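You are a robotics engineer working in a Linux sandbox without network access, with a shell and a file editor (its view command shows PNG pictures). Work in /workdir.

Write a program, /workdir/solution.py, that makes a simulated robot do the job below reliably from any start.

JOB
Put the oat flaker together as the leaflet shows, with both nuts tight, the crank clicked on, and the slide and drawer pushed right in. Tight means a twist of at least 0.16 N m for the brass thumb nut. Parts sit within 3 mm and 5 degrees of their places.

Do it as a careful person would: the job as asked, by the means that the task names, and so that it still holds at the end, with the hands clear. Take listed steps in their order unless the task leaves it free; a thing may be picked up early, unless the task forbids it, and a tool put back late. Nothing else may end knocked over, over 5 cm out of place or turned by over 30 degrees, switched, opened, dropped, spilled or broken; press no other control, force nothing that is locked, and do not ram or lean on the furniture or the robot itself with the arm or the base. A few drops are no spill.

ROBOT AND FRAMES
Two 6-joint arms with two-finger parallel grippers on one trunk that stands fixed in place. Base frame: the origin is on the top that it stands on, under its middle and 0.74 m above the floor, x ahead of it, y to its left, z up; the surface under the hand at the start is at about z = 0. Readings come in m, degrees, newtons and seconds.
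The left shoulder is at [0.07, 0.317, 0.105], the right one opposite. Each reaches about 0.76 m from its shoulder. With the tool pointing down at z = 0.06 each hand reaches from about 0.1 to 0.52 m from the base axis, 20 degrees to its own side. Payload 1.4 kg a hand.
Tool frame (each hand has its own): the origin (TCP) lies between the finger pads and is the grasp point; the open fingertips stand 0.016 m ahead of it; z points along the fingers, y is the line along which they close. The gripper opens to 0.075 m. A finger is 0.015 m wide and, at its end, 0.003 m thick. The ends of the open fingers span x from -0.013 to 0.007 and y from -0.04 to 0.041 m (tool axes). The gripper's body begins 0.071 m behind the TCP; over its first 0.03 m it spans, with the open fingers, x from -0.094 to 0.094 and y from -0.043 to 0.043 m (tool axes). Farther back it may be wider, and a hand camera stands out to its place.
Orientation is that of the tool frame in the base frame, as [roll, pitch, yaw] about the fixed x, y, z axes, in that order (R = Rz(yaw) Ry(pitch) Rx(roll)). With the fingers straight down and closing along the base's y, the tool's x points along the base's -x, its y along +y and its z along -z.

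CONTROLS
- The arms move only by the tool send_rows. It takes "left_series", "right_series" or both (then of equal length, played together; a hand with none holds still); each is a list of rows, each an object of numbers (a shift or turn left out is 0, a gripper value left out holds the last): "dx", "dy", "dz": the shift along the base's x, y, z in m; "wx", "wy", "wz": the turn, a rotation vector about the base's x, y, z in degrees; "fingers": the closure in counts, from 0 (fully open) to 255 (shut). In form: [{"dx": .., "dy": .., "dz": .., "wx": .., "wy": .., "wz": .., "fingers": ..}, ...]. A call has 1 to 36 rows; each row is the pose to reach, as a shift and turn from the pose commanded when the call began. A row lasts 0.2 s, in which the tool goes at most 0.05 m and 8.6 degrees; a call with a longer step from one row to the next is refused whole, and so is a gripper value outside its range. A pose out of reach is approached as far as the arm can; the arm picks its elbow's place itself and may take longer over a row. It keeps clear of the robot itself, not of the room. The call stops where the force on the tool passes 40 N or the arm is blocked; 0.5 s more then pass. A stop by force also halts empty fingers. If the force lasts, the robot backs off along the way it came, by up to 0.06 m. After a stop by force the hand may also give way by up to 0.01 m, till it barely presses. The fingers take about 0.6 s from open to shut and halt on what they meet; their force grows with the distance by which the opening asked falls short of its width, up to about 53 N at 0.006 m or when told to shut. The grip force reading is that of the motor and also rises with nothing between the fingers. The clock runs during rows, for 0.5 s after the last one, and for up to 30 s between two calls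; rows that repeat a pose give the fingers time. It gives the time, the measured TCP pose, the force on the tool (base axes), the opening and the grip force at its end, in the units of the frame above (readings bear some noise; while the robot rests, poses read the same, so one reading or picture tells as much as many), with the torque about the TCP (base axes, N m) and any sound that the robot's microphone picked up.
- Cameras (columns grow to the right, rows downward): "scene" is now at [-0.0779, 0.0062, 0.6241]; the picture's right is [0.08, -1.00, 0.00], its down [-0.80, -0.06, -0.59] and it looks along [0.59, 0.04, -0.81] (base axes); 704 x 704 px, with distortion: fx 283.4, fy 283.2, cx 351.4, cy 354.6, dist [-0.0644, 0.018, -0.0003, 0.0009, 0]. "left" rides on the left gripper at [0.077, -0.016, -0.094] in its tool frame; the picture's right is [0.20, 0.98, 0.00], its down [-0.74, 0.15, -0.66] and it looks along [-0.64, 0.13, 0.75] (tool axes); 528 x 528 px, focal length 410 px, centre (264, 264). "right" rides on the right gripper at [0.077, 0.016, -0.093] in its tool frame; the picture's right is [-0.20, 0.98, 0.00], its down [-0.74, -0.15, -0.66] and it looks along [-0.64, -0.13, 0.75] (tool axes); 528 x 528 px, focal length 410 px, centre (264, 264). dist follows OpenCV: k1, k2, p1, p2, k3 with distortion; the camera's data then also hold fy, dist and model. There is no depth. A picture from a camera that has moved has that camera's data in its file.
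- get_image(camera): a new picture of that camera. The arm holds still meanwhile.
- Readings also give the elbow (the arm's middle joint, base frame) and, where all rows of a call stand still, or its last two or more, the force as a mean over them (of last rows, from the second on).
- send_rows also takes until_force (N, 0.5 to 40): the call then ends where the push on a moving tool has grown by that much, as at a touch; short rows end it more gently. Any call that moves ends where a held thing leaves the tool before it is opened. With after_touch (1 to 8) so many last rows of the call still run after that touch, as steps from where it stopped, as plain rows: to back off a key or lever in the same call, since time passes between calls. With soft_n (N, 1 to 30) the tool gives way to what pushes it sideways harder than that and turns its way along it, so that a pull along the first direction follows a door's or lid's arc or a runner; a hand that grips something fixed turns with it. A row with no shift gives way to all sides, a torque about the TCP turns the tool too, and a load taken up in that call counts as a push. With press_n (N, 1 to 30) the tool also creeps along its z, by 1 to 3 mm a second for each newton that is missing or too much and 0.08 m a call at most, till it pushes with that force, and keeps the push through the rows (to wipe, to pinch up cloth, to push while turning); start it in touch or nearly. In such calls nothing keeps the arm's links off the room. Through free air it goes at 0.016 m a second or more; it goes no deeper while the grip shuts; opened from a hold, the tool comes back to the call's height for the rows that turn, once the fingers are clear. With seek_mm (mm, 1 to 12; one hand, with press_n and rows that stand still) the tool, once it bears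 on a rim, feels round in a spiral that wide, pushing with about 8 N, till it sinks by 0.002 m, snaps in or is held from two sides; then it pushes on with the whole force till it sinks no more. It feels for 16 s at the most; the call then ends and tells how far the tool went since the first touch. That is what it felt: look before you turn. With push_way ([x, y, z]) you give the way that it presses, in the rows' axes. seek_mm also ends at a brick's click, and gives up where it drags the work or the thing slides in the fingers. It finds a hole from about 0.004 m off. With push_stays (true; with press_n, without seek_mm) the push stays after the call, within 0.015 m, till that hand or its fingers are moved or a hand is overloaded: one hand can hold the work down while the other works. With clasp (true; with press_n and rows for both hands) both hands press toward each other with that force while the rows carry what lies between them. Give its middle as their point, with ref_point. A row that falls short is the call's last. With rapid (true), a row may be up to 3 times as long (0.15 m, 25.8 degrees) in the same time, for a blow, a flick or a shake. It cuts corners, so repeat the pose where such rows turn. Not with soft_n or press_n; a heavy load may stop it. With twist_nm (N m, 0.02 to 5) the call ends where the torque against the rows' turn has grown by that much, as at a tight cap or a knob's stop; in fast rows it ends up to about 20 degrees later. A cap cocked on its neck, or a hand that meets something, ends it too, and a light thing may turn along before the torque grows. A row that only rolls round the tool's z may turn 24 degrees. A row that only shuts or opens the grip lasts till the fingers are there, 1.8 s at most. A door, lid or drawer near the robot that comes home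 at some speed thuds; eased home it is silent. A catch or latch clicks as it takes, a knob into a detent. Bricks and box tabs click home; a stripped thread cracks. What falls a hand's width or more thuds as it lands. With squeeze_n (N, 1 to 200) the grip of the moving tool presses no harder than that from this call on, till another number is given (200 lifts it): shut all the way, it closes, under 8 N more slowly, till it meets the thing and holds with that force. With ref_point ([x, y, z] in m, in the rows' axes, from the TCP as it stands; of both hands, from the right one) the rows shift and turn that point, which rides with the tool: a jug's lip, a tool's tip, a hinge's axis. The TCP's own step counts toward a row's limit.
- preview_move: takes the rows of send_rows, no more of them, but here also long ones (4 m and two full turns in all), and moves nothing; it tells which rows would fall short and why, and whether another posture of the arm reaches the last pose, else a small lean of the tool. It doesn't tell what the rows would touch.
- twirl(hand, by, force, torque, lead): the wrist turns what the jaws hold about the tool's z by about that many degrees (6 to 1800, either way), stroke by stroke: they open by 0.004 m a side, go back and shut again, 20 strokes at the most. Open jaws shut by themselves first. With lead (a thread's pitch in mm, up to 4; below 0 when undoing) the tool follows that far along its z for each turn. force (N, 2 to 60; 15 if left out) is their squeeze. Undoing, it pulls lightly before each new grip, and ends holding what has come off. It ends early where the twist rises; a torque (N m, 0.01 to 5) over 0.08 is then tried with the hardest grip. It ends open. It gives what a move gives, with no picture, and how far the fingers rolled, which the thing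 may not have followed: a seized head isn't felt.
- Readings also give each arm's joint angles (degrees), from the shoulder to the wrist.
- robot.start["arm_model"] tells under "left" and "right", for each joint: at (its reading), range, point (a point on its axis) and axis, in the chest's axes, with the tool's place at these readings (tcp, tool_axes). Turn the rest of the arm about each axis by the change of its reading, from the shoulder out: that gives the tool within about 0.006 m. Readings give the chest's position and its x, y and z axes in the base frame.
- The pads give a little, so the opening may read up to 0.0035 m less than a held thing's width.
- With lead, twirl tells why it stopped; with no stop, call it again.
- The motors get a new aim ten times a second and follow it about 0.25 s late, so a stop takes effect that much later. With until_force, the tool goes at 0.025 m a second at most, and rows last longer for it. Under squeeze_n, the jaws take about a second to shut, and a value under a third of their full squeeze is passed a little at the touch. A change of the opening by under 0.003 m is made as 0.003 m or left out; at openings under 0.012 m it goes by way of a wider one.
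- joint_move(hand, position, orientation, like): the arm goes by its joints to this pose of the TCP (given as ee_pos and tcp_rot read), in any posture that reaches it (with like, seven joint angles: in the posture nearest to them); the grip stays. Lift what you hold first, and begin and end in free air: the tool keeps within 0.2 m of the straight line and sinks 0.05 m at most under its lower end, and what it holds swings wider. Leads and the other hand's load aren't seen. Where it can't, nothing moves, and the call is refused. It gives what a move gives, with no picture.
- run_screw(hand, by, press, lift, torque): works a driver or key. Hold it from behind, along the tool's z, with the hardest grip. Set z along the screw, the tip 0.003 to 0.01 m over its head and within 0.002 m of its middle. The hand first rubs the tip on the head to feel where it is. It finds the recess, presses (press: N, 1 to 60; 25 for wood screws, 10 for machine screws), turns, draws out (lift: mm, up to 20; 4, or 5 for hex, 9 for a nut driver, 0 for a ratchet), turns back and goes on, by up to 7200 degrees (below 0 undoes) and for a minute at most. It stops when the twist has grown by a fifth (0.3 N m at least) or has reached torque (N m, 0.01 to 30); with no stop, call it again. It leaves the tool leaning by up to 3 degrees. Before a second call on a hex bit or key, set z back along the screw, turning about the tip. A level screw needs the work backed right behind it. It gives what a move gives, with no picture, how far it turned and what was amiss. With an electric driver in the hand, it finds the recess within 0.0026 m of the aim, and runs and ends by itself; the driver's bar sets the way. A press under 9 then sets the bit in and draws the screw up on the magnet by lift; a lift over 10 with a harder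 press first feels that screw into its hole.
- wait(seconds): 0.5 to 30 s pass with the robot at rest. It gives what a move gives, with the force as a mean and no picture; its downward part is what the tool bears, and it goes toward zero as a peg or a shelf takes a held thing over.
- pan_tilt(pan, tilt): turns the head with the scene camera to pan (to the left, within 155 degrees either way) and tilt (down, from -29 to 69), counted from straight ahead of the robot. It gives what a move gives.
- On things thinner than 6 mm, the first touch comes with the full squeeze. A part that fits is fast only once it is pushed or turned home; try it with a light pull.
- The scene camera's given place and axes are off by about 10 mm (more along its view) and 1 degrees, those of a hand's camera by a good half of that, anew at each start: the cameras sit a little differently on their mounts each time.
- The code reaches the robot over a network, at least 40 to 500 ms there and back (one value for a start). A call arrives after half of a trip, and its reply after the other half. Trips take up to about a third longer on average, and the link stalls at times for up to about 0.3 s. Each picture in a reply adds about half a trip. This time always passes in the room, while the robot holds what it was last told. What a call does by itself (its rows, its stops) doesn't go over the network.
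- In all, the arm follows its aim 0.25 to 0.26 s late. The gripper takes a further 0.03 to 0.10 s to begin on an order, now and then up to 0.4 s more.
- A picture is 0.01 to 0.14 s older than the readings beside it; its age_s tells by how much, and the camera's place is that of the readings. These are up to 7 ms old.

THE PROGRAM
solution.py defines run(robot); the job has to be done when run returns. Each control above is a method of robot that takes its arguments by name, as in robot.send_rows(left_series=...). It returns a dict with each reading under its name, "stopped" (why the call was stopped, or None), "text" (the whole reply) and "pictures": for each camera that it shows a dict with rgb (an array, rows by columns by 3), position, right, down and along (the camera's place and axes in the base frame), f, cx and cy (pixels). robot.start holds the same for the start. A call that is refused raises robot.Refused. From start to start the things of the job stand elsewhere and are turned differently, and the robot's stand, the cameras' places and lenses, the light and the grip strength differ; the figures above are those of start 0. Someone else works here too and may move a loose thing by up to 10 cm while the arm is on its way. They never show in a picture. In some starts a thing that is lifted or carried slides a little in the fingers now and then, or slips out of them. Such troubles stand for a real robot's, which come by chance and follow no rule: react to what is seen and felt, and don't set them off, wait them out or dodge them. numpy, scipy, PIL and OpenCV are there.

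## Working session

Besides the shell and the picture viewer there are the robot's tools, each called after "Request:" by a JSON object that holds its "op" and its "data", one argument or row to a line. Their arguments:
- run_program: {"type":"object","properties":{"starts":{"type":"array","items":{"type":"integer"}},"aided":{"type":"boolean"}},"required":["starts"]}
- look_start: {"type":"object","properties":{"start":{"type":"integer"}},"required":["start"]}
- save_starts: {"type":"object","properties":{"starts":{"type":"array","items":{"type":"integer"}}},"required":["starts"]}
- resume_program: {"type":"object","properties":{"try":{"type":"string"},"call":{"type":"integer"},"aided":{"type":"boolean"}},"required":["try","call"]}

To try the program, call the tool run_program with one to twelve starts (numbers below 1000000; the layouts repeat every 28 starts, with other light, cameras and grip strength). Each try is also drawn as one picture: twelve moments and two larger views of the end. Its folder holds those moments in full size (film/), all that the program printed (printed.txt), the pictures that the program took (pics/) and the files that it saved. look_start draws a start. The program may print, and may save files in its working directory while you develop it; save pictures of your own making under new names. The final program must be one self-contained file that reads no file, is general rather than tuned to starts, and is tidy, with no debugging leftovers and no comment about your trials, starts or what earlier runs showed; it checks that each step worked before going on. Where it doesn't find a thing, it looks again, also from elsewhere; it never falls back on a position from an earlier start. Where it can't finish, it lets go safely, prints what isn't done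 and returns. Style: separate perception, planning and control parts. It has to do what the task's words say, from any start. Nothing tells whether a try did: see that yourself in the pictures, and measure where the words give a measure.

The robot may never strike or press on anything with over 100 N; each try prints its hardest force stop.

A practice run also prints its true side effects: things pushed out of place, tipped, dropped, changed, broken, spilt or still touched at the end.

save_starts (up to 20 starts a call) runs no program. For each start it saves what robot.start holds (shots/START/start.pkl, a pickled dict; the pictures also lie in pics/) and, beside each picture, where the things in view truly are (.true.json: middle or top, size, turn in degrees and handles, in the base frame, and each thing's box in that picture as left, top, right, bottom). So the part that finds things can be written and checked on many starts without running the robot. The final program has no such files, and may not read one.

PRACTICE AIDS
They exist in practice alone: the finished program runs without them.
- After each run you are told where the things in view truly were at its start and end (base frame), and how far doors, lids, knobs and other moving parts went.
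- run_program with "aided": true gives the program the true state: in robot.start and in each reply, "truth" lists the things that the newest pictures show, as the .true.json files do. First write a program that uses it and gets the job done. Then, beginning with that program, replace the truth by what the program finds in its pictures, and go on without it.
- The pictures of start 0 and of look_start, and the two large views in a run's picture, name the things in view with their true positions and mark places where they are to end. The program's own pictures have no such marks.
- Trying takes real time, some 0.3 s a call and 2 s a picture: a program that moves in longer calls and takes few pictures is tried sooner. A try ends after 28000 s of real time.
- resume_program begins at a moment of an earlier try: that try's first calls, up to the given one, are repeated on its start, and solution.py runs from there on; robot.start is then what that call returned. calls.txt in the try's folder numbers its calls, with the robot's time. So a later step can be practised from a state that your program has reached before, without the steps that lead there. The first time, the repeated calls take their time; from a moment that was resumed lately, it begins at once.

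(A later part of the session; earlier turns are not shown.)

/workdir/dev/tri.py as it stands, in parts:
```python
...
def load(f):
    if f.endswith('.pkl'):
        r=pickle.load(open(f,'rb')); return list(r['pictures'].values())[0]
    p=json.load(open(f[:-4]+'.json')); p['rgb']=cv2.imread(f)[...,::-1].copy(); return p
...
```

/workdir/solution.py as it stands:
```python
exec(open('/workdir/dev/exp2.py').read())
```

```bash
cd /workdir && cat src/j_skills.py dev/harness.py dev/exp1.py dev/exp2.py dev/ov.py; ls runs/011_start1 runs/011_start1/film; tail -40 runs/011_start1/log.txt
```

```text
# =====================================================================================
# Control: looking, travelling, picking up and putting down
# =====================================================================================


class Skills:
    """What the two arms can do with one thing at a time."""

    def __init__(self, robot):
        self.robot = robot
        self.left, self.right = self.arms = Arm(robot, "left"), Arm(robot, "right")
        self.world = World(self.arms)
        self.cameras = Cameras(robot, self.world)
        self.margin = 0.04

    # ---- travelling ----

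    def carried_spheres(self, arm, opening=None):
        spheres, load = arm.spheres(max(arm.opening, opening or 0)), self.world.load(arm)
        spheres = spheres[(spheres[:, 3] > 0.0055) | (spheres[:, 2] > 0.012) | (np.abs(spheres[:, 2]) < 0.003)]
        if load is None:
            return spheres
        return np.vstack([spheres, np.c_[apply(load.grip, load.shape.spheres[:, :3]), load.shape.spheres[:, 3]]])

    def path(self, arm, joints, opening=None):
        planner = PathPlanner(Space(self.world, arm), self.carried_spheres(arm, opening))
        for margin in (self.margin, self.margin / 2):
            rows = planner.path(arm.aim, joints, margin)
            if rows is not None:
                return paced(arm.kin, rows, planner.room(rows))
        return None

    def travel_joints(self, arm, joints, opening=None):
        rows = self.path(arm, joints, opening)
        if rows is None and self.park(self.world.other(arm)):
            rows = self.path(arm, joints, opening)
        if rows is None:
            raise Trouble("no free way for the %s arm" % arm.side)
        arm.bias, arm.trim = arm.bias + 0.25 * arm.trim, np.zeros(6)
        stopped = arm.play(rows, opening)
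        if stopped:
            raise Trouble("the %s arm was stopped: %s" % (arm.side, stopped))

    def travel(self, arm, T, opening=None):
        if norm(difference(arm.goal, T) * [1, 1, 1, 0.003, 0.003, 0.003]) > 0.12:
            arm.correction = np.zeros(6)
        self.travel_joints(arm, arm.joints_for([T])[0], opening)

    def park(self, arm):
        """Folds an arm away to its side; tells whether it had to move."""
        joints = np.array([80 if arm is self.left else -80, -25, 105, 60, 90, 0.0])
        if np.abs(arm.aim - joints).max() < 3:
            return False
        rows = self.path(arm, joints)
        if rows is None:
            raise Trouble("no free way for the %s arm" % arm.side)
        arm.correction = np.zeros(6)
        arm.play(rows)
        return True

    def look(self, arm, target, distance, elevation, azimuth=None, skip=()):
        """A picture of the target by a hand's camera, or None if that hand has no view of it."""
        opening = None if self.world.load(arm) else Arm.FULL_OPENING
        for T in viewpoints(self.world, arm, target, distance, elevation, azimuth, self.margin, skip):
            try:
                self.travel(arm, T, opening)
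            except Trouble:
                continue
            return self.cameras.of_hand(arm)
        return None

    # ---- calibrating ----

    def calibrate(self):
        """Looks at the frame from several sides with each hand, to learn where the hands truly are."""
        calibration, frame = Calibration(self.world), self.world.frame
        for arm, side in zip(self.arms, BOTH):
            self.park(self.world.other(arm))
            self.margin, mounted = 0.04, 0.0
            for distance, elevation, azimuth in ((0.26, 35, 45), (0.2, 25, 80), (0.2, 55, 120), (0.2, 15, 15),
                                                 (0.3, 55, 70), (0.17, 25, 45), (0.2, 50, 0)):
                picture = self.look(arm, apply(frame.place, [0, 0, 0.09]), distance, elevation, -side * azimuth, [frame])
                if picture is None:
                    continue
                if mounted < 0.85:
                    mounted, arm.camera = max((mounted, arm.camera), camera_on_hand(arm, picture), key=lambda p: p[0])
                    picture = self.cameras.of_hand(arm)
                spreads = np.array([0.008] * 3 + [2.5] * 3)
                support, T = find_anyhow(picture, FRAME, inverse(picture.pose) @ frame.place, spreads, 90)
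                if support > 0.55:
                    calibration.add(arm, T)
                    self.margin = 0.025
            if len(calibration.sightings[arm]) < 3:
                raise Trouble("the %s hand cannot make out the frame" % arm.side)
        self.margin = 0.02

    # ---- picking up ----

    def nearer_arms(self, point):
        return sorted(self.arms, key=lambda arm: norm(arm.kin.mount[:3, 3] - point))

    def locate(self, thing, reach=0.03):
        """Looks at a loose thing from nearby and fixes its pose."""
        period = 360 / len([T for T in thing.kind.alike if T[2, 2] > 0.999])
        for arm in self.nearer_arms(thing.middle):
            picture = self.look(arm, thing.middle, 0.14 + 1.5 * thing.shape.radius, 50, skip=[thing])
            if picture is None:
                continue
            found = find_on_table(self.world, picture, thing, np.arange(0, period, 7.5), reach)
            show(found, "locate " + thing.kind.name)
            if found and found.support[thing] > 0.5:
                found.accept()
                return True
        return False

    def pick(self, thing, move):
        arm, kind = move.arm, thing.kind
        grasp, width = kind.grasps[move.grasp], kind.widths[move.grasp]
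        opening = width + 2 * move.source.gap
        self.travel(arm, pose(move.source.way) @ thing.pose @ grasp, opening)
        found = Adjustment(self.world, [self.cameras.of_hand(arm)], {thing: ON_TABLE}, reaches=(24, 10, 5, 3, 2, 2))
        show(found, "before grasp")
        found.accept()
        arm.settle(pose(move.source.way / 2) @ thing.pose @ grasp)
        arm.settle(thing.pose @ grasp)
        log("at grasp", difference(arm.pose, thing.pose @ grasp) * U, arm.force)
        arm.fingers(0, squeeze_n=kind.squeeze)
        log("closed", arm.opening, arm.squeeze, arm.force)
        grip = inverse(arm.pose) @ thing.pose
        grip[1, 3] = inverse(grasp)[1, 3]
        thing.holder, thing.grip = arm, grip
        arm.line(pose(move.source.way) @ arm.goal)
        held = Adjustment(self.world, [self.cameras.of_hand(arm)], {thing: IN_HAND})
        show(held, "held")
        held.accept()

    def let_go(self, thing, move):
        arm = move.arm
        thing.place, thing.holder = thing.pose, None
        arm.fingers(arm.opening + 2 * move.target.gap + 0.001)
        arm.line(pose(move.target.way) @ arm.goal)

    def put_down(self, thing, move):
        arm, place = move.arm, move.target.place
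        self.travel(arm, move.target.route[0] @ inverse(thing.grip))
        arm.line(lifted(place, -0.001) @ inverse(thing.grip), step=0.01)
        self.let_go(thing, move)
        thing.place = place

    def sight(self, thing, name=""):
        """Fixes where a held thing is, against the frame."""
        seen = Adjustment(self.world, [self.cameras.of_hand(thing.holder)], {thing: IN_HAND / 2}, [self.world.frame])
        show(seen, "sight " + name)
        seen.accept()
"""development only: loads src, logs, checkpoints, overlays"""
import os
os.environ['OMP_NUM_THREADS']=os.environ['OPENBLAS_NUM_THREADS']='1'
import glob, pickle, time, sys, json, traceback, io
for _f in sorted(glob.glob('/workdir/src/*.py')): exec(compile(open(_f).read(),_f,'exec'))
cv2.setNumThreads(1)
np.set_printoptions(precision=2,suppress=True,linewidth=170)
_log=open('log.txt','a',buffering=1); T0=time.time(); U=np.array([1e3,1e3,1e3,1,1,1])
class Spy:
    def __init__(s,robot,n=0): s._r=robot; s.start=robot.start; s.n=n; s.Refused=robot.Refused; s.t=0; s.truth={}; s.keep(robot.start)
    def keep(s,r):
        s.t=r.get('t',s.t)
        if r.get('truth'): s.last_truth=r['truth']
    def __getattr__(s,name):
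        f=getattr(s._r,name)
        def g(**k):
            r=f(**k); s.n+=1; s.keep(r); s.last=r
            extra={a:b for a,b in k.items() if 'series' not in a and a!='camera'}
            if r.get('stopped') or 'sound' in r.get('text','').lower() or VERBOSE and extra: log('  call',name,extra,'stopped:',r.get('stopped'),'|',' / '.join(l for l in r['text'].split('\n') if not l.startswith(('left_','right_','chest','head','t:','truth')))[:500])
            return r
        return g
SPY=None; VERBOSE=False
def log(*a):
    print('[%d %.0fs r%.0f c%.0f]'%(SPY.n,SPY.t,time.time()-T0,time.process_time()) if SPY else '',*a,file=_log)
def overlay(items,size=None,gamma=0.75):
    pic=items[0][0]; pts=[pic.project(apply(T,sh.points[visible_edges(pic,sh,T,o)])) for _,sh,T,o in items]
    k=1.5; box=np.array([0,0,pic.size])
    if size and len(pts[0]):
        lo,hi=pts[0].min(0),pts[0].max(0); w=max((hi-lo).max()*1.5+30,160); box=np.array([*((lo+hi)/2-w/2),w]); k=size/w
    n=size or int(box[2]*k); M=np.array([[k,0,-box[0]*k],[0,k,-box[1]*k]])
    im=(255*(np.clip(cv2.warpAffine(pic.rgb,M,(n,n),flags=cv2.INTER_CUBIC),0,255)/255)**gamma).astype(np.uint8)
    for P,c in zip(pts,[(0,255,0),(0,255,255),(255,255,0),(255,0,255)]*9):
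        for p in (P-box[:2])*k: cv2.circle(im,(int(p[0]*8),int(p[1]*8)),6,c,-1,cv2.LINE_AA,3)
    return im[::-1,::-1].copy() if pic.size==528 else im
def show(adj,name,size=None):
    items=adj.fit.items
    for i,pic in enumerate(dict.fromkeys(it[0] for it in items)):
        cv2.imwrite('o%04d_%s%s.jpg'%(SPY.n,name.replace(' ','_'),'_b'*i),overlay([it for it in items if it[0] is pic],size)[...,::-1])
    log('  fit',name,' '.join('%s %.2f/%d'%(t.kind.name,adj.support[t],adj.count[t]) for t in adj.things),'x',(adj.fit.x.reshape(-1,6)*U).round(1).tolist())
class _P(pickle.Pickler):
    def persistent_id(s,o):
        if isinstance(o,Spy): return ('robot',)
        if isinstance(o,Kind) and KINDS.get(o.name) is o: return ('kind',o.name)
        if isinstance(o,Shape):
            for k in KINDS.values():
                if k.shape is o: return ('shape',k.name)
        if isinstance(o,type) and globals().get(o.__name__) is o and o.__module__ not in sys.builtin_module_names and o.__name__ in OWN: return ('class',o.__name__)
class _U(pickle.Unpickler):
    def persistent_load(s,p): return {'robot':lambda:SPY,'kind':lambda:KINDS[p[1]],'shape':lambda:KINDS[p[1]].shape,'class':lambda:globals()[p[1]]}[p[0]]()
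import re
OWN={m for _f in glob.glob('/workdir/src/*.py') for m in re.findall(r'^class (\w+)',open(_f).read(),re.M)}
def checkpoint(job,name=''):
    with open('ck%04d.pkl'%SPY.n,'wb') as f: _P(f).dump(job)
    log('CHECKPOINT',name)
def restore(path):
    SPY.n=int(path[-8:-4]); return _U(open(path,'rb')).load()
def start_number(): return int(re.findall(r'start(\d+)',os.getcwd())[0])
def spy(robot):
    global SPY; SPY=Spy(robot); return SPY
NAMES={'bronze bush':'bush','long roller':'long roller','short roller':'short roller','clear guard':'guard','bearing clamp':'clamp','oat hopper':'hopper','feed slide':'slide','hopper lid':'lid','flake drawer':'drawer','brass thumb nut':'nut','flaker crank':'crank'}
def truth_in_frame(job,name):
    F=inverse(job.world.frame.place)
    return [((apply(F,t['centre'])*1e3).round(1).tolist(),round(t['yaw']),t['tilt']) for t in getattr(SPY,'last_truth',[]) if NAMES.get(t['name'])==name]
exec(open('/workdir/dev/harness.py').read())
def run(robot):
    robot=spy(robot); s=Skills(robot); w=s.world
    F=pickle.load(open('/workdir/dev/frames.pkl','rb'))[start_number()%28]
    w.frame=w.add('frame',flat_pose(*F[:2,3],yaw_of(F)))
    w.things+=[obstacle(np.eye(4),(600,800),(150,600),(0,280)),obstacle(np.eye(4),(800,900),(-900,900),(0,900)),obstacle(np.eye(4),(450,700),(-400,150),(0,120)),obstacle(np.eye(4),(100,700),(-600,600),(0,60))]
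    try:
        s.calibrate(); log('frame',w.frame.place[:2,3]*1e3,yaw_of(w.frame.place)); [log(a.kin.errors*np.r_[[1]*6,U,U,1,1,1]) for a in s.arms]
        s.park(s.right); del w.things[-2:]
        pic=robot.get_image(camera='scene'); pickle.dump(pic,open('scene.pkl','wb'))
        checkpoint(s,'calibrated')
        a=s.left
        for k,(y,th) in enumerate(((.051,25),(-.051,30),(0,40))):
            T=w.frame.place@shift(-.015,y,.19)@turn(Y,-th)@FINGERS_DOWN
            s.travel(a,T); log('after travel',difference(a.pose,T)*U)
            for i in range(3):
                adj=Adjustment(w,[s.cameras.of_hand(a)],{},[w.frame]); adj.accept(); show(adj,'frame')
                for j in range(4): a.settle(T,tolerance=.0001,tries=1) ; log('  settle',difference(a.pose,T)*U,a.trim)
                T=shift(.003,-.002,.004)@T
    except Exception: log(traceback.format_exc())
exec(open('/workdir/dev/harness.py').read())
VERBOSE=False
def from_truth(s,start):
    w=s.world; seen=json.load(open(glob.glob(f'/workdir/shots/{start%28}/pics/*scene*.true.json')[0]))['things']
    for t in seen:
        if t['name'] in NAMES:
            k=KINDS[NAMES[t['name']]]; T=turn(Z,t['yaw']+90)@k.lying; T[:2,3]+=t['centre'][:2]-apply(T,k.shape.middle)[:2]; w.add(k.name,shift(0,.008)@T)
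def off(F,G,x=0,y=0,z=0,rx=0,ry=0,rz=0,pivot=(0,0,0)):
    c=G[:3,3]+F[:3,:3]@np.array(pivot)*MM
    return pose(c+F[:3,:3]@[x,y,z]*MM)@turn(F[:3,:3]@[rx,ry,rz],1)@pose(-c)@G
def fetch(s,th,targets):
    for _ in range(4):
        s.locate(th); log(th.middle*1e3,yaw_of(th.place))
        ms=plan_moves(s.world,th,targets); log('moves',[(m.arm.side,m.grasp,(m.target.place@th.kind.grasps[m.grasp])[:3,2],m.target.place[:3,3]*1e3) for m in ms])
        s.pick(th,ms[0])
        if len(ms)==1: return ms[0]
        s.put_down(th,ms[0])
def run(robot):
    robot=spy(robot); s=restore('/workdir/runs/009_start1/ck0034.pkl'); w=s.world; from_truth(s,1)
    try:
        F=w.frame.place
        for n,(th,(sx,sy)) in enumerate(zip(w.named('bush'),((1,-1),(1,1),(-1,-1),(-1,1)))):
            goal=F@shift(sx*SLOT_X*MM,sy*STUD_Y*MM,SLOT_FLOOR*MM)
            m=fetch(s,th,[Stop(goal@T,Z*.034,.003) for T in th.kind.alike]); a=m.arm; G=m.target.place
            def P(x,z,tilt): return off(F,G,x=-x,z=22.5+z,ry=-tilt,pivot=(-8,0,0))@inverse(th.grip)
            s.travel(a,P(-2.5,10,9)); s.sight(th)
            for rep in range(4):
                a.settle(P(-2.5,3.5,9)); s.sight(th); log('hover',difference(P(-2.5,3.5,9),a.pose)*U)
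                a.through([P(-2.5,0,9),P(-2.5,-2.5,9),P(-1,-3,9),P(1,-3.3,9),P(3,-3.6,9),P(3,-6,7),P(3,-8,4.5),P(2,-9,3)])
                log('entered',difference(G,th.pose)*U,a.force)
                if rep<3: a.line(P(0,4,3),step=.006)
            a.through([P(0,-13,0),P(0,-18,0),P(0,-23,0),P(0,-25,0)]); log('home',difference(G,th.pose)*U,a.force)
            if n==0:
                for f in (3,6,12): a.play([a.aim]*2,forces=[0,0,-f]); log('press',f,difference(G,th.pose)*U,a.force,a.torque)
                a.play([a.aim])
            s.sight(th,'in'); log('home',difference(G,th.pose)*U,a.force)
            s.let_go(th,m); th.place=G
            adj=Adjustment(w,[s.cameras.of_hand(a)],{th:ANYHOW},[w.frame]); show(adj,'after'); adj.accept(); log('error',difference(G,th.pose)*U,truth_in_frame(s,'bush')); th.fitted=True
            checkpoint(s,'bush')
    except Exception: log(traceback.format_exc())
"""ov.py run cols size pattern... : sheet of overlays"""
import sys,glob,cv2,numpy as np,os
run=sys.argv[1]; D=sorted(glob.glob('/workdir/runs/*/'))[-1] if run=='-' else sorted(glob.glob(f'/workdir/runs/{run}*/'))[0]
cols,size=int(sys.argv[2]),int(sys.argv[3]); ims=[]
for p in sys.argv[4:]:
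    p,*box=p.split(':')
    for f in sorted(glob.glob(D+p+'*.jpg')+glob.glob(D+p+'*.png')):
        im=cv2.imread(f)
        if f.endswith(('left.png','right.png')): im=im[::-1,::-1]
        if box: x,y,w=[int(float(v)*im.shape[0]) for v in box[0].split(',')]; im=im[y:y+w,x:x+w]
        im=cv2.resize(im,(size,size),interpolation=cv2.INTER_AREA if size<im.shape[0] else cv2.INTER_CUBIC); cv2.putText(im,os.path.basename(f)[:-4],(4,16),0,.5,(0,255,255),1); ims.append(im)
ims=ims[:24]
while len(ims)%cols: ims.append(np.zeros_like(ims[0]))
cv2.imwrite('/workdir/view/a.png',np.vstack([np.hstack(ims[i:i+cols]) for i in range(0,len(ims),cols)]))
runs/011_start1:
calls.txt
ck0076.pkl
film
film.png
log.txt
o0036_locate_bush.jpg
o0038_before_grasp.jpg
o0047_held.jpg
o0049_sight_.jpg
o0053_sight_.jpg
o0057_sight_.jpg
o0062_sight_.jpg
o0066_sight_.jpg
o0073_sight_in.jpg
o0076_after.jpg
o0078_locate_bush.jpg
o0080_before_grasp.jpg
o0089_held.jpg
pics
printed.txt
solution.py

runs/011_start1/film:
00_64s.png
01_64s.png
02_70s.png
03_81s.png
04_86s.png
05_91s.png
06_97s.png
07_103s.png
08_109s.png
09_124s.png
10_130s.png
11_136s.png
[45 80s r12 c2] closed 0.0307 58.7 [-0.5 -0.1  1.6]
[47 81s r14 c2]   fit held bush 0.72/246 x [[0.0, -0.0, 0.0, -0.0, 0.0, -0.0], [0.3, 0.5, -2.3, -0.2, 1.0, 0.0]]
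[49 84s r19 c2]   fit sight  bush 0.69/239 frame 0.76/406 x [[-0.4, -0.1, -0.2, 0.1, -0.0, -0.1], [-0.1, -0.3, 0.4, 0.1, 1.1, -0.1]]
[53 87s r23 c2]   fit sight  bush 0.73/222 frame 0.75/392 x [[-0.7, 0.0, -0.0, 0.0, -0.1, -0.0], [0.1, -0.1, -0.2, 0.0, 0.2, -0.1]]
[53 87s r23 c2] hover [-1.17 -0.11 -1.57 -0.14  0.28  0.23]
[54 90s r26 c2] entered [-0.5   0.03 18.43  0.4  -3.78 -0.4 ] [-3.2 -2.2 -2.6]
[57 92s r30 c2]   fit sight  bush 0.73/227 frame 0.75/391 x [[-0.5, 0.0, -0.3, 0.0, -0.2, -0.0], [-0.2, 0.0, 0.2, -0.0, -0.0, 0.0]]
[57 92s r30 c2] hover [ 0.09  0.06 -1.04 -0.28  0.05  0.12]
[58 95s r32 c2] entered [ 0.03 -0.11 17.84  0.5  -3.81 -0.37] [-0.5 -1.5 -0.9]
[62 98s r37 c2]   fit sight  bush 0.70/228 frame 0.75/394 x [[-0.5, 0.2, -0.1, 0.0, -0.0, -0.0], [-0.0, 0.0, 0.0, 0.1, 0.1, -0.0]]
[62 98s r37 c2] hover [-0.66 -0.1  -0.25 -0.33  0.4   0.03]
[63 100s r40 c2] entered [-0.34  0.15 18.75  0.66 -4.   -0.38] [-2.  -2.9 -1.4]
[66 102s r43 c2]   fit sight  bush 0.73/228 frame 0.76/390 x [[-0.5, -0.1, -0.1, 0.1, -0.1, -0.1], [0.1, -0.1, -0.2, -0.1, 0.0, 0.0]]
[66 102s r43 c2] hover [-0.52 -1.06 -0.71  0.12  0.14  0.11]
[67 105s r46 c2] entered [-0.24 -0.06 18.67  0.51 -3.94 -0.34] [-2.1 -1.8 -1.6]
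[68 106s r48 c2] home [ 0.11 -0.07  9.09  0.49 -0.73  0.2 ] [0.6 1.8 4.8]
[69 108s r49 c2] press 3 [-0.14 -0.1   8.65  0.85 -0.9   0.21] [0.1 1.5 7.4] [-0.07  0.4  -0.02]
[70 109s r51 c2] press 6 [-0.54 -0.39  8.26  0.93 -0.89  0.27] [0.8 1.9 8.6] [-0.13  0.39 -0.02]
[71 110s r52 c2] press 12 [-1.34 -0.2   6.59  0.9  -0.49  0.47] [-0.4  0.8 15.7] [-0.15  0.33 -0.08]
[73 111s r54 c2]   fit sight in bush 0.71/167 frame 0.75/414 x [[-0.2, 0.1, 0.6, 0.1, 0.1, -0.0], [-0.1, 0.1, 0.1, 0.0, 0.2, 0.0]]
[73 111s r54 c2] home [-0.26  0.4   8.97  1.19 -0.45  0.25] [-2.2 -1.8  1.5]
[76 113s r57 c2]   fit after bush 0.74/208 frame 0.79/365 x [[-0.5, -0.1, 0.4, 0.1, 0.1, -0.0], [0.9, 0.2, -0.3, -0.3, -3.4, 0.1]]
[76 113s r57 c2] error [ 1.57  0.13 -0.31 -0.32 -3.4   0.08] [([16.9, -57.0, 119.0], -89, 0), ([133.0, 81.5, 11.0], -65, 0), ([147.7, 21.2, 11.0], 53, 0), ([-114.8, 95.9, 11.0], 110, 0)]
[76 113s r57 c3] CHECKPOINT bush
[78 117s r60 c3]   fit locate bush bush 0.70/318 x [[-0.2, 0.0, 5.2, -0.1, -0.1, 0.0], [3.8, -1.1, -0.0, 0.0, 0.0, -5.5]]
[78 117s r60 c3] [475.62 148.08  10.84] 26.806965327887298
[78 117s r60 c3] moves [('left', 180, array([ 0.,  0., -1.]), array([140., 100.,   0.])), ('left', 77, array([ 0.17,  0.  , -0.98]), array([361.23, 107.02, 106.  ]))]
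[80 120s r63 c3]   fit before grasp bush 0.77/301 x [[0.1, 0.0, 3.9, 0.3, -0.4, 0.0], [-1.3, -0.9, -0.0, -0.0, 0.0, -0.6]]
[86 125s r66 c3] at grasp [ 1.12 -0.2   0.09  0.06 -0.21 -0.  ] [-1.5  1.4 -0.5]
[87 126s r67 c3] closed 0.0208 58.5 [-0.1  0.3 -0.6]
[89 128s r68 c3]   fit held bush 0.70/240 x [[0.0, 0.0, 0.0, -0.0, 0.0, -0.0], [0.3, -0.2, -0.2, -0.3, -0.7, -1.5]]
[95 135s r77 c4] Traceback (most recent call last):
  File "<string>", line 24, in run
  File "<string>", line 13, in fetch
  File "/workdir/src/j_skills.py", line 110, in locate
    show(found, "locate " + thing.kind.name)
    ~~~~^^^^^^^^^^^^^^^^^^^^^^^^^^^^^^^^^^^^
  File "<string>", line 36, in show
AttributeError: 'NoneType' object has no attribute 'fit'
```

```bash
cd /workdir && tail -22 runs/011_start1/calls.txt | cut -c1-250; cat runs/011_start1/printed.txt | tail -5; python dev/ov.py 011 3 500 o0080 o0089 o0076 film/09 film/10 film/11
```

```text
74 112.0 s send_rows
75 113.0 s send_rows
76 113.1 s get_image
77 117.4 s send_rows
78 117.5 s get_image
79 120.1 s send_rows
80 120.2 s get_image
81 121.1 s send_rows
82 122.1 s send_rows
83 122.9 s send_rows
84 123.8 s send_rows
85 124.6 s send_rows
86 125.4 s send_rows
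87 126.5 s send_rows
88 127.5 s send_rows
89 127.6 s get_image
90 130.5 s send_rows
91 131.9 s send_rows
92 132.9 s send_rows
93 134.0 s send_rows
94 135.3 s send_rows
95 135.5 s get_image
```

View /workdir/view/a.png

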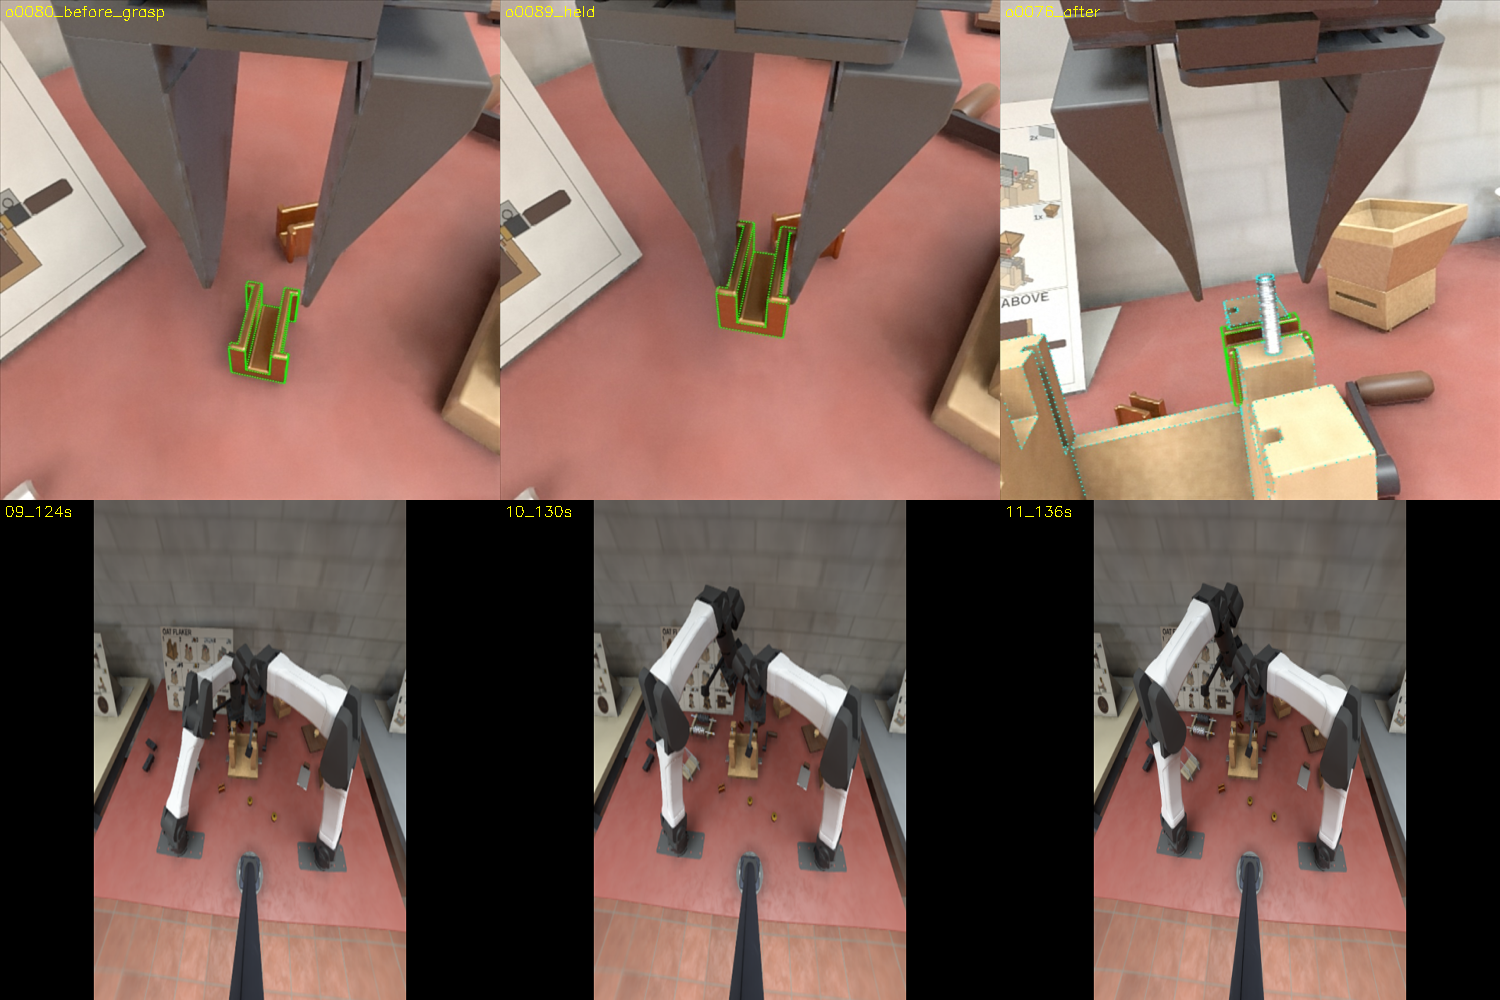

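```bash
cd /workdir && cat > dev/exp3.py <<'EOF'
exec(open('/workdir/dev/harness.py').read())
def run(robot):
    print(robot.start['text'][:1500])
    print(list(robot.start.keys()))
EOF
echo "exec(open('/workdir/dev/exp3.py').read())" > solution.py
```

```text
(no output)
```

Request:
{"op": "resume_program", "data": {
  "try": "011_start1",
  "call": 90
}}

```text
start 1: the program ran to its end; ended at 131 s after 0 calls; force stops 0; side effects: flaker bush2 is still touched; picture: runs/012_start1/film.png
truly, at the start (base frame, m): bronze bush middle [0.482, -0.019, 0.011], turned -1.0 degrees; bronze bush middle [0.478, 0.14, 0.011], turned -65.0 degrees; bronze bush middle [0.494, 0.08, 0.011], turned 53.0 degrees; bronze bush middle [0.23, 0.149, 0.011], turned 110.0 degrees; long roller middle [0.443, 0.306, 0.024], turned 172.0 degrees; short roller middle [0.506, 0.304, 0.024], turned -8.0 degrees; clear guard middle [0.272, 0.337, 0.035], turned -120.0 degrees; bearing clamp middle [0.295, 0.553, 0.012], turned 78.0 degrees; clear guard middle [0.313, 0.312, 0.035], turned -120.0 degrees; oat hopper middle [0.602, -0.169, 0.056], turned -155.0 degrees; feed slide middle [0.305, -0.265, 0.009], turned 64.0 degrees; hopper lid middle [0.469, -0.355, 0.02], turned 15.0 degrees; flake drawer middle [0.291, -0.402, 0.029], turned -6.0 degrees; brass thumb nut middle [0.198, 0.009, 0.008], turned 67.0 degrees; brass thumb nut middle [0.157, -0.102, 0.008], turned -155.0 degrees; flaker crank middle [0.43, -0.092, 0.01], turned -8.0 degrees
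truly, at the end (base frame, m): bronze bush middle [0.365, -0.001, 0.119], turned -89.0 degrees; bronze bush middle [0.435, 0.108, 0.217], turned -53.0 degrees; bronze bush middle [0.494, 0.08, 0.011], turned 53.0 degrees; bronze bush middle [0.23, 0.149, 0.011], turned 110.0 degrees; long roller middle [0.443, 0.306, 0.024], turned 172.0 degrees; short roller middle [0.506, 0.304, 0.024], turned -8.0 degrees; clear guard middle [0.272, 0.337, 0.035], turned -120.0 degrees; bearing clamp middle [0.295, 0.553, 0.012], turned 78.0 degrees; clear guard middle [0.313, 0.312, 0.035], turned -120.0 degrees; bearing clamp middle [0.369, 0.574, 0.012], turned 157.0 degrees; oat hopper middle [0.602, -0.169, 0.056], turned -155.0 degrees; feed slide middle [0.305, -0.265, 0.009], turned 64.0 degrees; hopper lid middle [0.469, -0.355, 0.02], turned 15.0 degrees; flake drawer middle [0.291, -0.402, 0.029], turned -6.0 degrees; brass thumb nut middle [0.198, 0.009, 0.008], turned 67.0 degrees; brass thumb nut middle [0.157, -0.102, 0.008], turned -155.0 degrees
t: 130.5
left_ee_pos: [0.4317, 0.1061, 0.2324]
left_tcp_rot: [169.2, 24.4, 124.9]
left_ft_force: [2.1, -1.3, 2.7]
left_wrist_torque: [0.03, 0.01, 0.01]
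left_width: 0.0208
left_finger_force: 58.9
left_joint angles: [29.8, 23.4, 0.0, 52.5, 77.6, 89.7, -22.9]
left_elbow: [0.1682, 0.2378, 0.3469]
left hand out of reach, approached as far as the arm can: row 6 (row 6: the arm would meet the other arm; short by 0.042 m and 6.0 degrees)
right_ee_pos: [0.3679, -0.0046, 0.1595]
right_tcp_rot: [-179.3, 31.4, -177.3]
right_ft_force: [-2.2, -1.6, -1.4]
right_wrist_torque: [0.03, -0.04, 0.0]
right_width: 0.0376
right_finger_force: 0.0
right_joint angles: [48.7, 21.2, 0.0, 73.1, 63.2, 112.5, 41.6]
right_elbow: [0.1358, -0.2131, 0.351]
left joints allow a turn about the tool's z of: [0.0, -80.0]
chest position: [0.0001, 0.0001, 0.1051]
chest axes: [[1.0, 0.0, 0.0], [0.0, 1.0, 0.0], [0.0, 0.0, 1.0]]
head pan, tilt: [3.8, 53.4]
['stopped', 'text', 't', 'left_ee_pos', 'left_tcp_rot', 'left_ft_force', 'left_wrist_torque', 'left_width', 'left_finger_force', 'left_joint angles', 'left_elbow', 'left hand out of reach, approached as far as the arm can', 'right_ee_pos', 'right_tcp_rot', 'right_ft_force', 'right_wrist_torque', 'right_width', 'right_finger_force', 'right_joint angles', 'right_elbow', "left joints allow a turn about the tool's z of", 'chest position', 'chest axes', 'head pan, tilt', 'pictures', 'arm_model']
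```

```bash
cd /workdir
python - <<'EOF'
import json,glob
d=json.load(open(glob.glob('shots/1/pics/*scene*.true.json')[0]))
print([k for k in d if k!='things'])
seen=set()
for t in d['things']:
    if t['name'] in seen: continue
    seen.add(t['name']); print({k:v for k,v in t.items() if k!='box'})
EOF
cat dev/fitlab.py | head -60; cat dev/tri.py; ls runs/004_start0/pics runs/005_start0/pics runs/006_start0 runs/008_start1| tr '\n' ' '
```

```text
['time_s']
{'name': 'bronze bush', 'centre': [0.482, -0.019, 0.011], 'size': [0.031, 0.022, 0.022], 'yaw': -1.0, 'tilt': 0, 'foot_top_z': [0.0, 0.022]}
{'name': 'long roller', 'centre': [0.443, 0.306, 0.024], 'size': [0.03, 0.03, 0.172], 'yaw': 172.0, 'tilt': 90, 'foot_top_z': [0.006, 0.042]}
{'name': 'short roller', 'centre': [0.506, 0.304, 0.024], 'size': [0.03, 0.03, 0.16], 'yaw': -8.0, 'tilt': 90, 'foot_top_z': [0.006, 0.042]}
{'name': 'clear guard', 'centre': [0.272, 0.337, 0.035], 'size': [0.087, 0.004, 0.06], 'yaw': -120.0, 'tilt': 0, 'foot_top_z': [0.005, 0.065], 'handles': [[0.272, 0.337, 0.055]]}
{'name': 'bearing clamp', 'centre': [0.295, 0.553, 0.012], 'size': [0.024, 0.062, 0.024], 'yaw': 78.0, 'tilt': 0, 'foot_top_z': [0.0, 0.025]}
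{'name': 'oat hopper', 'centre': [0.602, -0.169, 0.056], 'size': [0.12, 0.12, 0.112], 'yaw': -155.0, 'tilt': 0, 'foot_top_z': [0.0, 0.112], 'handles': [[0.577, -0.118, 0.105]]}
{'name': 'feed slide', 'centre': [0.305, -0.265, 0.009], 'size': [0.051, 0.094, 0.018], 'yaw': 64.0, 'tilt': 0, 'foot_top_z': [0.0, 0.018], 'handles': [[0.34, -0.282, 0.011]]}
{'name': 'hopper lid', 'centre': [0.469, -0.355, 0.02], 'size': [0.122, 0.122, 0.039], 'yaw': 15.0, 'tilt': 0, 'foot_top_z': [0.0, 0.039], 'handles': [[0.469, -0.355, 0.034]]}
{'name': 'flake drawer', 'centre': [0.291, -0.402, 0.029], 'size': [0.092, 0.12, 0.057], 'yaw': -6.0, 'tilt': 0, 'foot_top_z': [0.0, 0.057], 'handles': [[0.285, -0.457, 0.03]]}
{'name': 'brass thumb nut', 'centre': [0.198, 0.009, 0.008], 'size': [0.024, 0.023, 0.016], 'yaw': 67.0, 'tilt': 0, 'foot_top_z': [0.0, 0.016]}
{'name': 'flaker crank', 'centre': [0.43, -0.092, 0.01], 'size': [0.094, 0.02, 0.075], 'yaw': -8.0, 'tilt': 90, 'foot_top_z': [0.0, 0.02], 'handles': [[0.465, -0.107, 0.01]]}
exec(open('/workdir/dev/tri.py').read())
for f in ['b_shapes','c_parts','d_vision']: exec(open(f'/workdir/old/{f}.py').read())
def draw(items,scale=2,box=None,size=None,gamma=0.8,flip=True):
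    """items of one picture"""
    pic=items[0][0]; pts=[]
    for _,shape,T,others in items:
        idx=visible_edges(pic,shape,T,others); pts.append(pic.project(apply(T,shape.points[idx])))
    allp=np.vstack(pts)
    if box is None and size and len(allp):
        lo,hi=allp.min(0),allp.max(0); w=(hi-lo).max()*1.15+16; box=(*((lo+hi)/2-w/2),w)
    if box is None: box=(0,0,pic.size)
    size=size or int(box[2]*scale); k=size/box[2]
    M=np.array([[k,0,-box[0]*k],[0,k,-box[1]*k]])
    im=(255*(np.clip(cv2.warpAffine(pic.rgb,M,(size,size),flags=cv2.INTER_CUBIC),0,255)/255)**gamma).astype(np.uint8)
    for P,c in zip(pts,[(0,255,0),(0,255,255),(255,255,0),(255,0,255)]*9):
        for p in (P-box[:2])*k: cv2.circle(im,(int(p[0]*8),int(p[1]*8)),7,c,-1,cv2.LINE_AA,3)
    return im[::-1,::-1].copy() if flip and pic.size==528 else im
def sheet(ims,cols,out='/workdir/view/a.png'):
    ims=list(ims)
    while len(ims)%cols: ims.append(np.zeros_like(ims[0]))
    cv2.imwrite(out,np.vstack([np.hstack(ims[i:i+cols]) for i in range(0,len(ims),cols)])[...,::-1])

def measure(make, dims, free, views, rounds=(5,3,2,2), pose_spread=(.01,.01,.01,4,4,4), blockers=None):
    """views: list of [picture, T]; refines poses and the free dims together"""
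    dims=dict(dims)
    for reach in rounds:
        sh=make(**dims)
        for v in views:
            f=Fit(lambda x:[(v[0],sh,nudged(v[1],x,sh.middle),())],pose_spread,reaches=(reach,max(2,reach-1)))
            v[1]=f.items[0][2]
        if not free: continue
        # movement of the edge points per dim
        mov=[]
        for n in free:
            s2=make(**{**dims,n:dims[n]+0.02})
            from scipy.spatial import cKDTree
            dd,j=cKDTree(np.c_[s2.points,np.abs(s2.tangents)*.01]).query(np.c_[sh.points,np.abs(sh.tangents)*.01])
            m=(s2.points[j]-sh.points); m-=sh.tangents*(m*sh.tangents).sum(1)[:,None]; m[np.linalg.norm(m,axis=1)>1e-4]=0
            mov.append(m/0.02)
        H=np.eye(len(free))*0.05; g=np.zeros(len(free))
        for v in views:
            idx=visible_edges(v[0],sh,v[1]); m=Matches(v[0],sh,v[1],(),reach); e=m.errors(v[1])
            w=m.share*m.quality/(1+(e/(0.35*reach))**2)**2
            Jp=np.stack([(m.errors(nudged(v[1],d*1e-3,sh.middle))-e)/1e-3 for d in np.diag(pose_spread)],1)
            Jd=[]
            for mv in mov:
                m.points=sh.points[idx]+mv[idx]*0.01; Jd.append((m.errors(v[1])-e)/0.01)
            Jd=np.stack(Jd,1); A=np.linalg.inv(Jp.T@(Jp*w[:,None])+np.eye(6)); Bm=Jd.T@(Jp*w[:,None])
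            H+=Jd.T@(Jd*w[:,None])-Bm@A@Bm.T; g+=Jd.T@(w*e)-Bm@A@(Jp.T@(w*e))
        d=-np.linalg.solve(H,g)
        for n,dv in zip(free,d): dims[n]+=float(dv)
    sh=make(**dims)
    if free: print(', '.join(f'{n}={dims[n]:.2f}({s:.2f})' for n,s in zip(free,np.sqrt(np.diag(np.linalg.inv(H))))))
    print('support',[round(Matches(v[0],sh,v[1],(),2).support(v[1]),2) for v in views])
    return dims,sh

def coarse(pic,sh,T,n=150,spread=(.008,.008,.008,2.5,2.5,2.5),seed=0,window=60):
    rng=np.random.default_rng(seed); best=None
    G=[nudged(T,rng.normal(0,spread)*(i>0),sh.middle) for i in range(n)]
    for sc,T0 in slide_search(pic,sh,G,window,6):
exec(open('/workdir/dev/lab.py').read())
import json,glob
def load(f):
    if f.endswith('.pkl'):
        r=pickle.load(open(f,'rb')); return list(r['pictures'].values())[0]
    p=json.load(open(f[:-4]+'.json')); p['rgb']=cv2.imread(f)[...,::-1].copy(); return p
def ray(p,u,v):
    """u,v in the picture turned by 180 degrees"""
    T=cam_T(p); return T[:3,3],T[:3,:3]@unit([(527-u-263.5)/p['f'],(527-v-263.5)/p['f'],1])
runs/004_start0/pics: 000_left.json 000_left.png 000_right.json 000_right.png 000_scene.json 000_scene.png 003_left.json 003_left.png 006_left.json 006_left.png 008_left.json 008_left.png 010_left.json 010_left.png 012_left.json 012_left.png 014_left.json 014_left.png 017_left.json 017_left.png  runs/005_start0/pics: 000_left.json 000_left.png 000_right.json 000_right.png 000_scene.json 000_scene.png 005_left.json 005_left.png 007_left.json 007_left.png 010_left.json 010_left.png 012_left.json 012_left.png 015_left.json 015_left.png 020_right.json 020_right.png  runs/006_start0: calls.txt film film.png pics printed.txt solution.py v01_frame_left.pkl v01_frame_left.png v02_frame_left.pkl v02_frame_left.png v03_frame_left.pkl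 v03_frame_left.png v04_frame_left.pkl v04_frame_left.png v05_roller_left.pkl v05_roller_left.png v06_roller_left.pkl v06_roller_left.png v07_roller_left.pkl v07_roller_left.png v08_clamp_left.pkl v08_clamp_left.png v09_clamp_left.pkl v09_clamp_left.png v10_bush_left.pkl v10_bush_left.png v11_bush_left.pkl v11_bush_left.png v12_bush_left.pkl v12_bush_left.png v13_bush_left.pkl v13_bush_left.png v14_guard_left.pkl v14_guard_left.png v15_guard_left.pkl v15_guard_left.png v16_frame_right.pkl v16_frame_right.png v17_frame_right.pkl v17_frame_right.png v18_hopper_right.pkl v18_hopper_right.png v19_hopper_right.pkl v19_hopper_right.png v20_hopper_right.pkl v20_hopper_right.png v21_crank_right.pkl v21_crank_right.png v22_crank_right.pkl v22_crank_right.png v23_slide_right.pkl v23_slide_right.png v24_slide_right.pkl v24_slide_right.png v25_slide_right.pkl v25_slide_right.png v26_nut_right.pkl v26_nut_right.png v27_drawer_right.pkl v27_drawer_right.png v28_drawer_right.pkl v28_drawer_right.png v29_drawer_right.pkl v29_drawer_right.png v30_lid_right.pkl v30_lid_right.png v31_hand_left.pkl v31_hand_left.png v32_hand_left.pkl v32_hand_left.png v33_hand_left.pkl v33_hand_left.png v34_hand_scene.pkl v34_hand_scene.png v35_hand_left.pkl v35_hand_left.png v36_hand_right.pkl v36_hand_right.png v37_hand_scene.pkl v37_hand_scene.png  runs/008_start1: calls.txt film film.png pics printed.txt r01.pkl r02.pkl r03.pkl r04.pkl r05.pkl r06.pkl r07.pkl r08.pkl r09.pkl r10.pkl r11.pkl r12.pkl r13.pkl r14.pkl r15.pkl r16.pkl r17.pkl r18.pkl r19.pkl r20.pkl r21.pkl r22.pkl r23.pkl r24.pkl r25.pkl r26.pkl r27.pkl r28.pkl r29.pkl r30.pkl r31.pkl r32.pkl r33.pkl r34.pkl r35.pkl r36.pkl r37.pkl r38.pkl r39.pkl r40.pkl r41.pkl r42.pkl r43.pkl r44.pkl r45.pkl r46.pkl r47.pkl r48.pkl r49.pkl r50.pkl r51.pkl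 r52.pkl r53.pkl r54.pkl r55.pkl r56.pkl r57.pkl r58.pkl r59.pkl r60.pkl r61.pkl r62.pkl r63.pkl r64.pkl r65.pkl r66.pkl r67.pkl r68.pkl r69.pkl r70.pkl r71.pkl r72.pkl solution.py start.pkl v01_cal_left.pkl v01_cal_left.png v02_cal_left.pkl v02_cal_left.png v03_cal_left.pkl v03_cal_left.png v04_cal_left.pkl v04_cal_left.png v05_cal_left.pkl v05_cal_left.png v06_cal_left.pkl v06_cal_left.png v07_cal_left.pkl v07_cal_left.png v08_cal_left.pkl v08_cal_left.png v09_cal_left.pkl v09_cal_left.png v10_cal_left.pkl v10_cal_left.png v11_cal_left.pkl v11_cal_left.png v12_cal_left.pkl v12_cal_left.png v13_cal_left.pkl v13_cal_left.png v14_cal_left.pkl v14_cal_left.png v15_cal_left.pkl v15_cal_left.png v16_cal_left.pkl v16_cal_left.png v17_cal_left.pkl v17_cal_left.png v18_cal_left.pkl v18_cal_left.png v19_cal_left.pkl v19_cal_left.png v20_cal_left.pkl v20_cal_left.png v21_cal_left.pkl v21_cal_left.png v22_cal_left.pkl v22_cal_left.png v23_small_left.pkl v23_small_left.png v24_small_left.pkl v24_small_left.png v25_small_left.pkl v25_small_left.png v26_small_left.pkl v26_small_left.png v27_small_left.pkl v27_small_left.png v28_small_left.pkl v28_small_left.png v29_small_left.pkl v29_small_left.png v30_small_left.pkl v30_small_left.png v31_small_left.pkl v31_small_left.png v32_small_left.pkl v32_small_left.png v33_small_left.pkl v33_small_left.png v34_small_left.pkl v34_small_left.png v35_small_left.pkl v35_small_left.png v36_small_left.pkl v36_small_left.png v37_cal_right.pkl v37_cal_right.png v38_cal_right.pkl v38_cal_right.png v39_cal_right.pkl v39_cal_right.png v40_cal_right.pkl v40_cal_right.png v41_cal_right.pkl v41_cal_right.png v42_cal_right.pkl v42_cal_right.png v43_cal_right.pkl v43_cal_right.png v44_cal_right.pkl v44_cal_right.png v45_cal_right.pkl v45_cal_right.png v46_cal_right.pkl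 v46_cal_right.png v47_cal_right.pkl v47_cal_right.png v48_cal_right.pkl v48_cal_right.png v49_cal_right.pkl v49_cal_right.png v50_cal_right.pkl v50_cal_right.png v51_cal_right.pkl v51_cal_right.png v52_cal_right.pkl v52_cal_right.png v53_cal_right.pkl v53_cal_right.png v54_cal_right.pkl v54_cal_right.png v55_cal_right.pkl v55_cal_right.png v56_cal_right.pkl v56_cal_right.png v57_cal_right.pkl v57_cal_right.png v58_cal_right.pkl v58_cal_right.png v59_small_right.pkl v59_small_right.png v60_small_right.pkl v60_small_right.png v61_small_right.pkl v61_small_right.png v62_small_right.pkl v62_small_right.png v63_small_right.pkl v63_small_right.png v64_small_right.pkl v64_small_right.png v65_small_right.pkl v65_small_right.png v66_small_right.pkl v66_small_right.png v67_small_right.pkl v67_small_right.png v68_small_right.pkl v68_small_right.png v69_small_right.pkl v69_small_right.png v70_small_right.pkl v70_small_right.png v71_small_right.pkl v71_small_right.png v72_small_right.pkl v72_small_right.png 
```

```bash
cd /workdir && cat dev/calrun.py | head -40; python - <<'EOF'
import pickle
r=pickle.load(open('runs/008_start1/v01_cal_left.pkl','rb')); print(r.keys()); r=pickle.load(open('runs/008_start1/r01.pkl','rb')); print(r.keys())
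EOF
ls dev/*.pkl
```

```text
exec(open('/workdir/dev/lab.py').read())
import time, os, json, glob
def run(robot):
    start=int(os.getcwd().split('start')[-1]); F=pickle.load(open('/workdir/dev/frames.pkl','rb'))[start%28]
    fx,fy=F[:2,3]
    boxes=[box(fx,fy,0,.14,.16,.165),box(.70,.37,0,.2,.45,.28),box(.7,-.45,0,.2,.2,.1),box(.35,0.,0,.7,1.4,.07),box(0,0,0,.1,.1,.7),box(.9,0,0,.2,3,1)]
    for t in robot.start['truth'] if isinstance(robot.start['truth'],list) else robot.start['truth']['things']:
        if t['name']=='oat hopper': boxes.append(box(*t['centre'][:2],t['yaw'],.13,.13,.12))
    rng=np.random.default_rng(start)
    pickle.dump(robot.start,open('start.pkl','wb'))
    for side,sg in (('left',1),('right',-1)):
        A=Arm(robot,side); A.boxes=boxes; n=0
        def snap(name):
            t0=time.time(); r=A.snap(name); pickle.dump((A.last,A.cmd),open(f'r{Arm.n:02d}.pkl','wb'))
        while n<22:
            az=-sg*rng.uniform(-10,135); el=rng.uniform(5,65); ro=rng.uniform(-60,60)+180*0; dist=rng.uniform(.17,.33)
            W=shift(fx,fy,.09)@turn(Z,az)@turn(Y,90+el)@turn(Z,90+ro)@shift(z=-dist)
            T=W@inverse(A.cam); q,m=A.kin.solve(T)
            if m[0]<3 or A.planner().clearance(q)[0]<.035: continue
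            t0=time.time()
            if not A.go(T): continue
            t1=time.time(); snap('cal'); n+=1
            if n==1: print('times',t1-t0,time.time()-t1)
            if n==22:
                for d in ((.008,0,0),(-.008,0,0),(-.008,0,0),(.008,0,0),(0,.008,0),(0,-.008,0),(0,-.008,0),(0,.008,0)):
                    A.send([shift(*d)@A.cmd]); snap('small')
                for d in ((3,0,0),(-3,0,0),(0,3,0),(0,-3,0),(0,0,3),(0,0,-3)):
                    A.send([A.cmd@turn(d,1)]); snap('small')
        A.go(flat_pose(.12,.58*sg,70*sg,.2)@turn(Y,-30)@FINGERS_DOWN)
dict_keys(['stopped', 'text', 'taken', 'truth', 'pictures'])
dev/cal1.pkl
dev/cal2.pkl
dev/cal3.pkl
dev/frames.pklTraceback (most recent call last):
  File "<stdin>", line 2, in <module>
AttributeError: 'tuple' object has no attribute 'keys'
```

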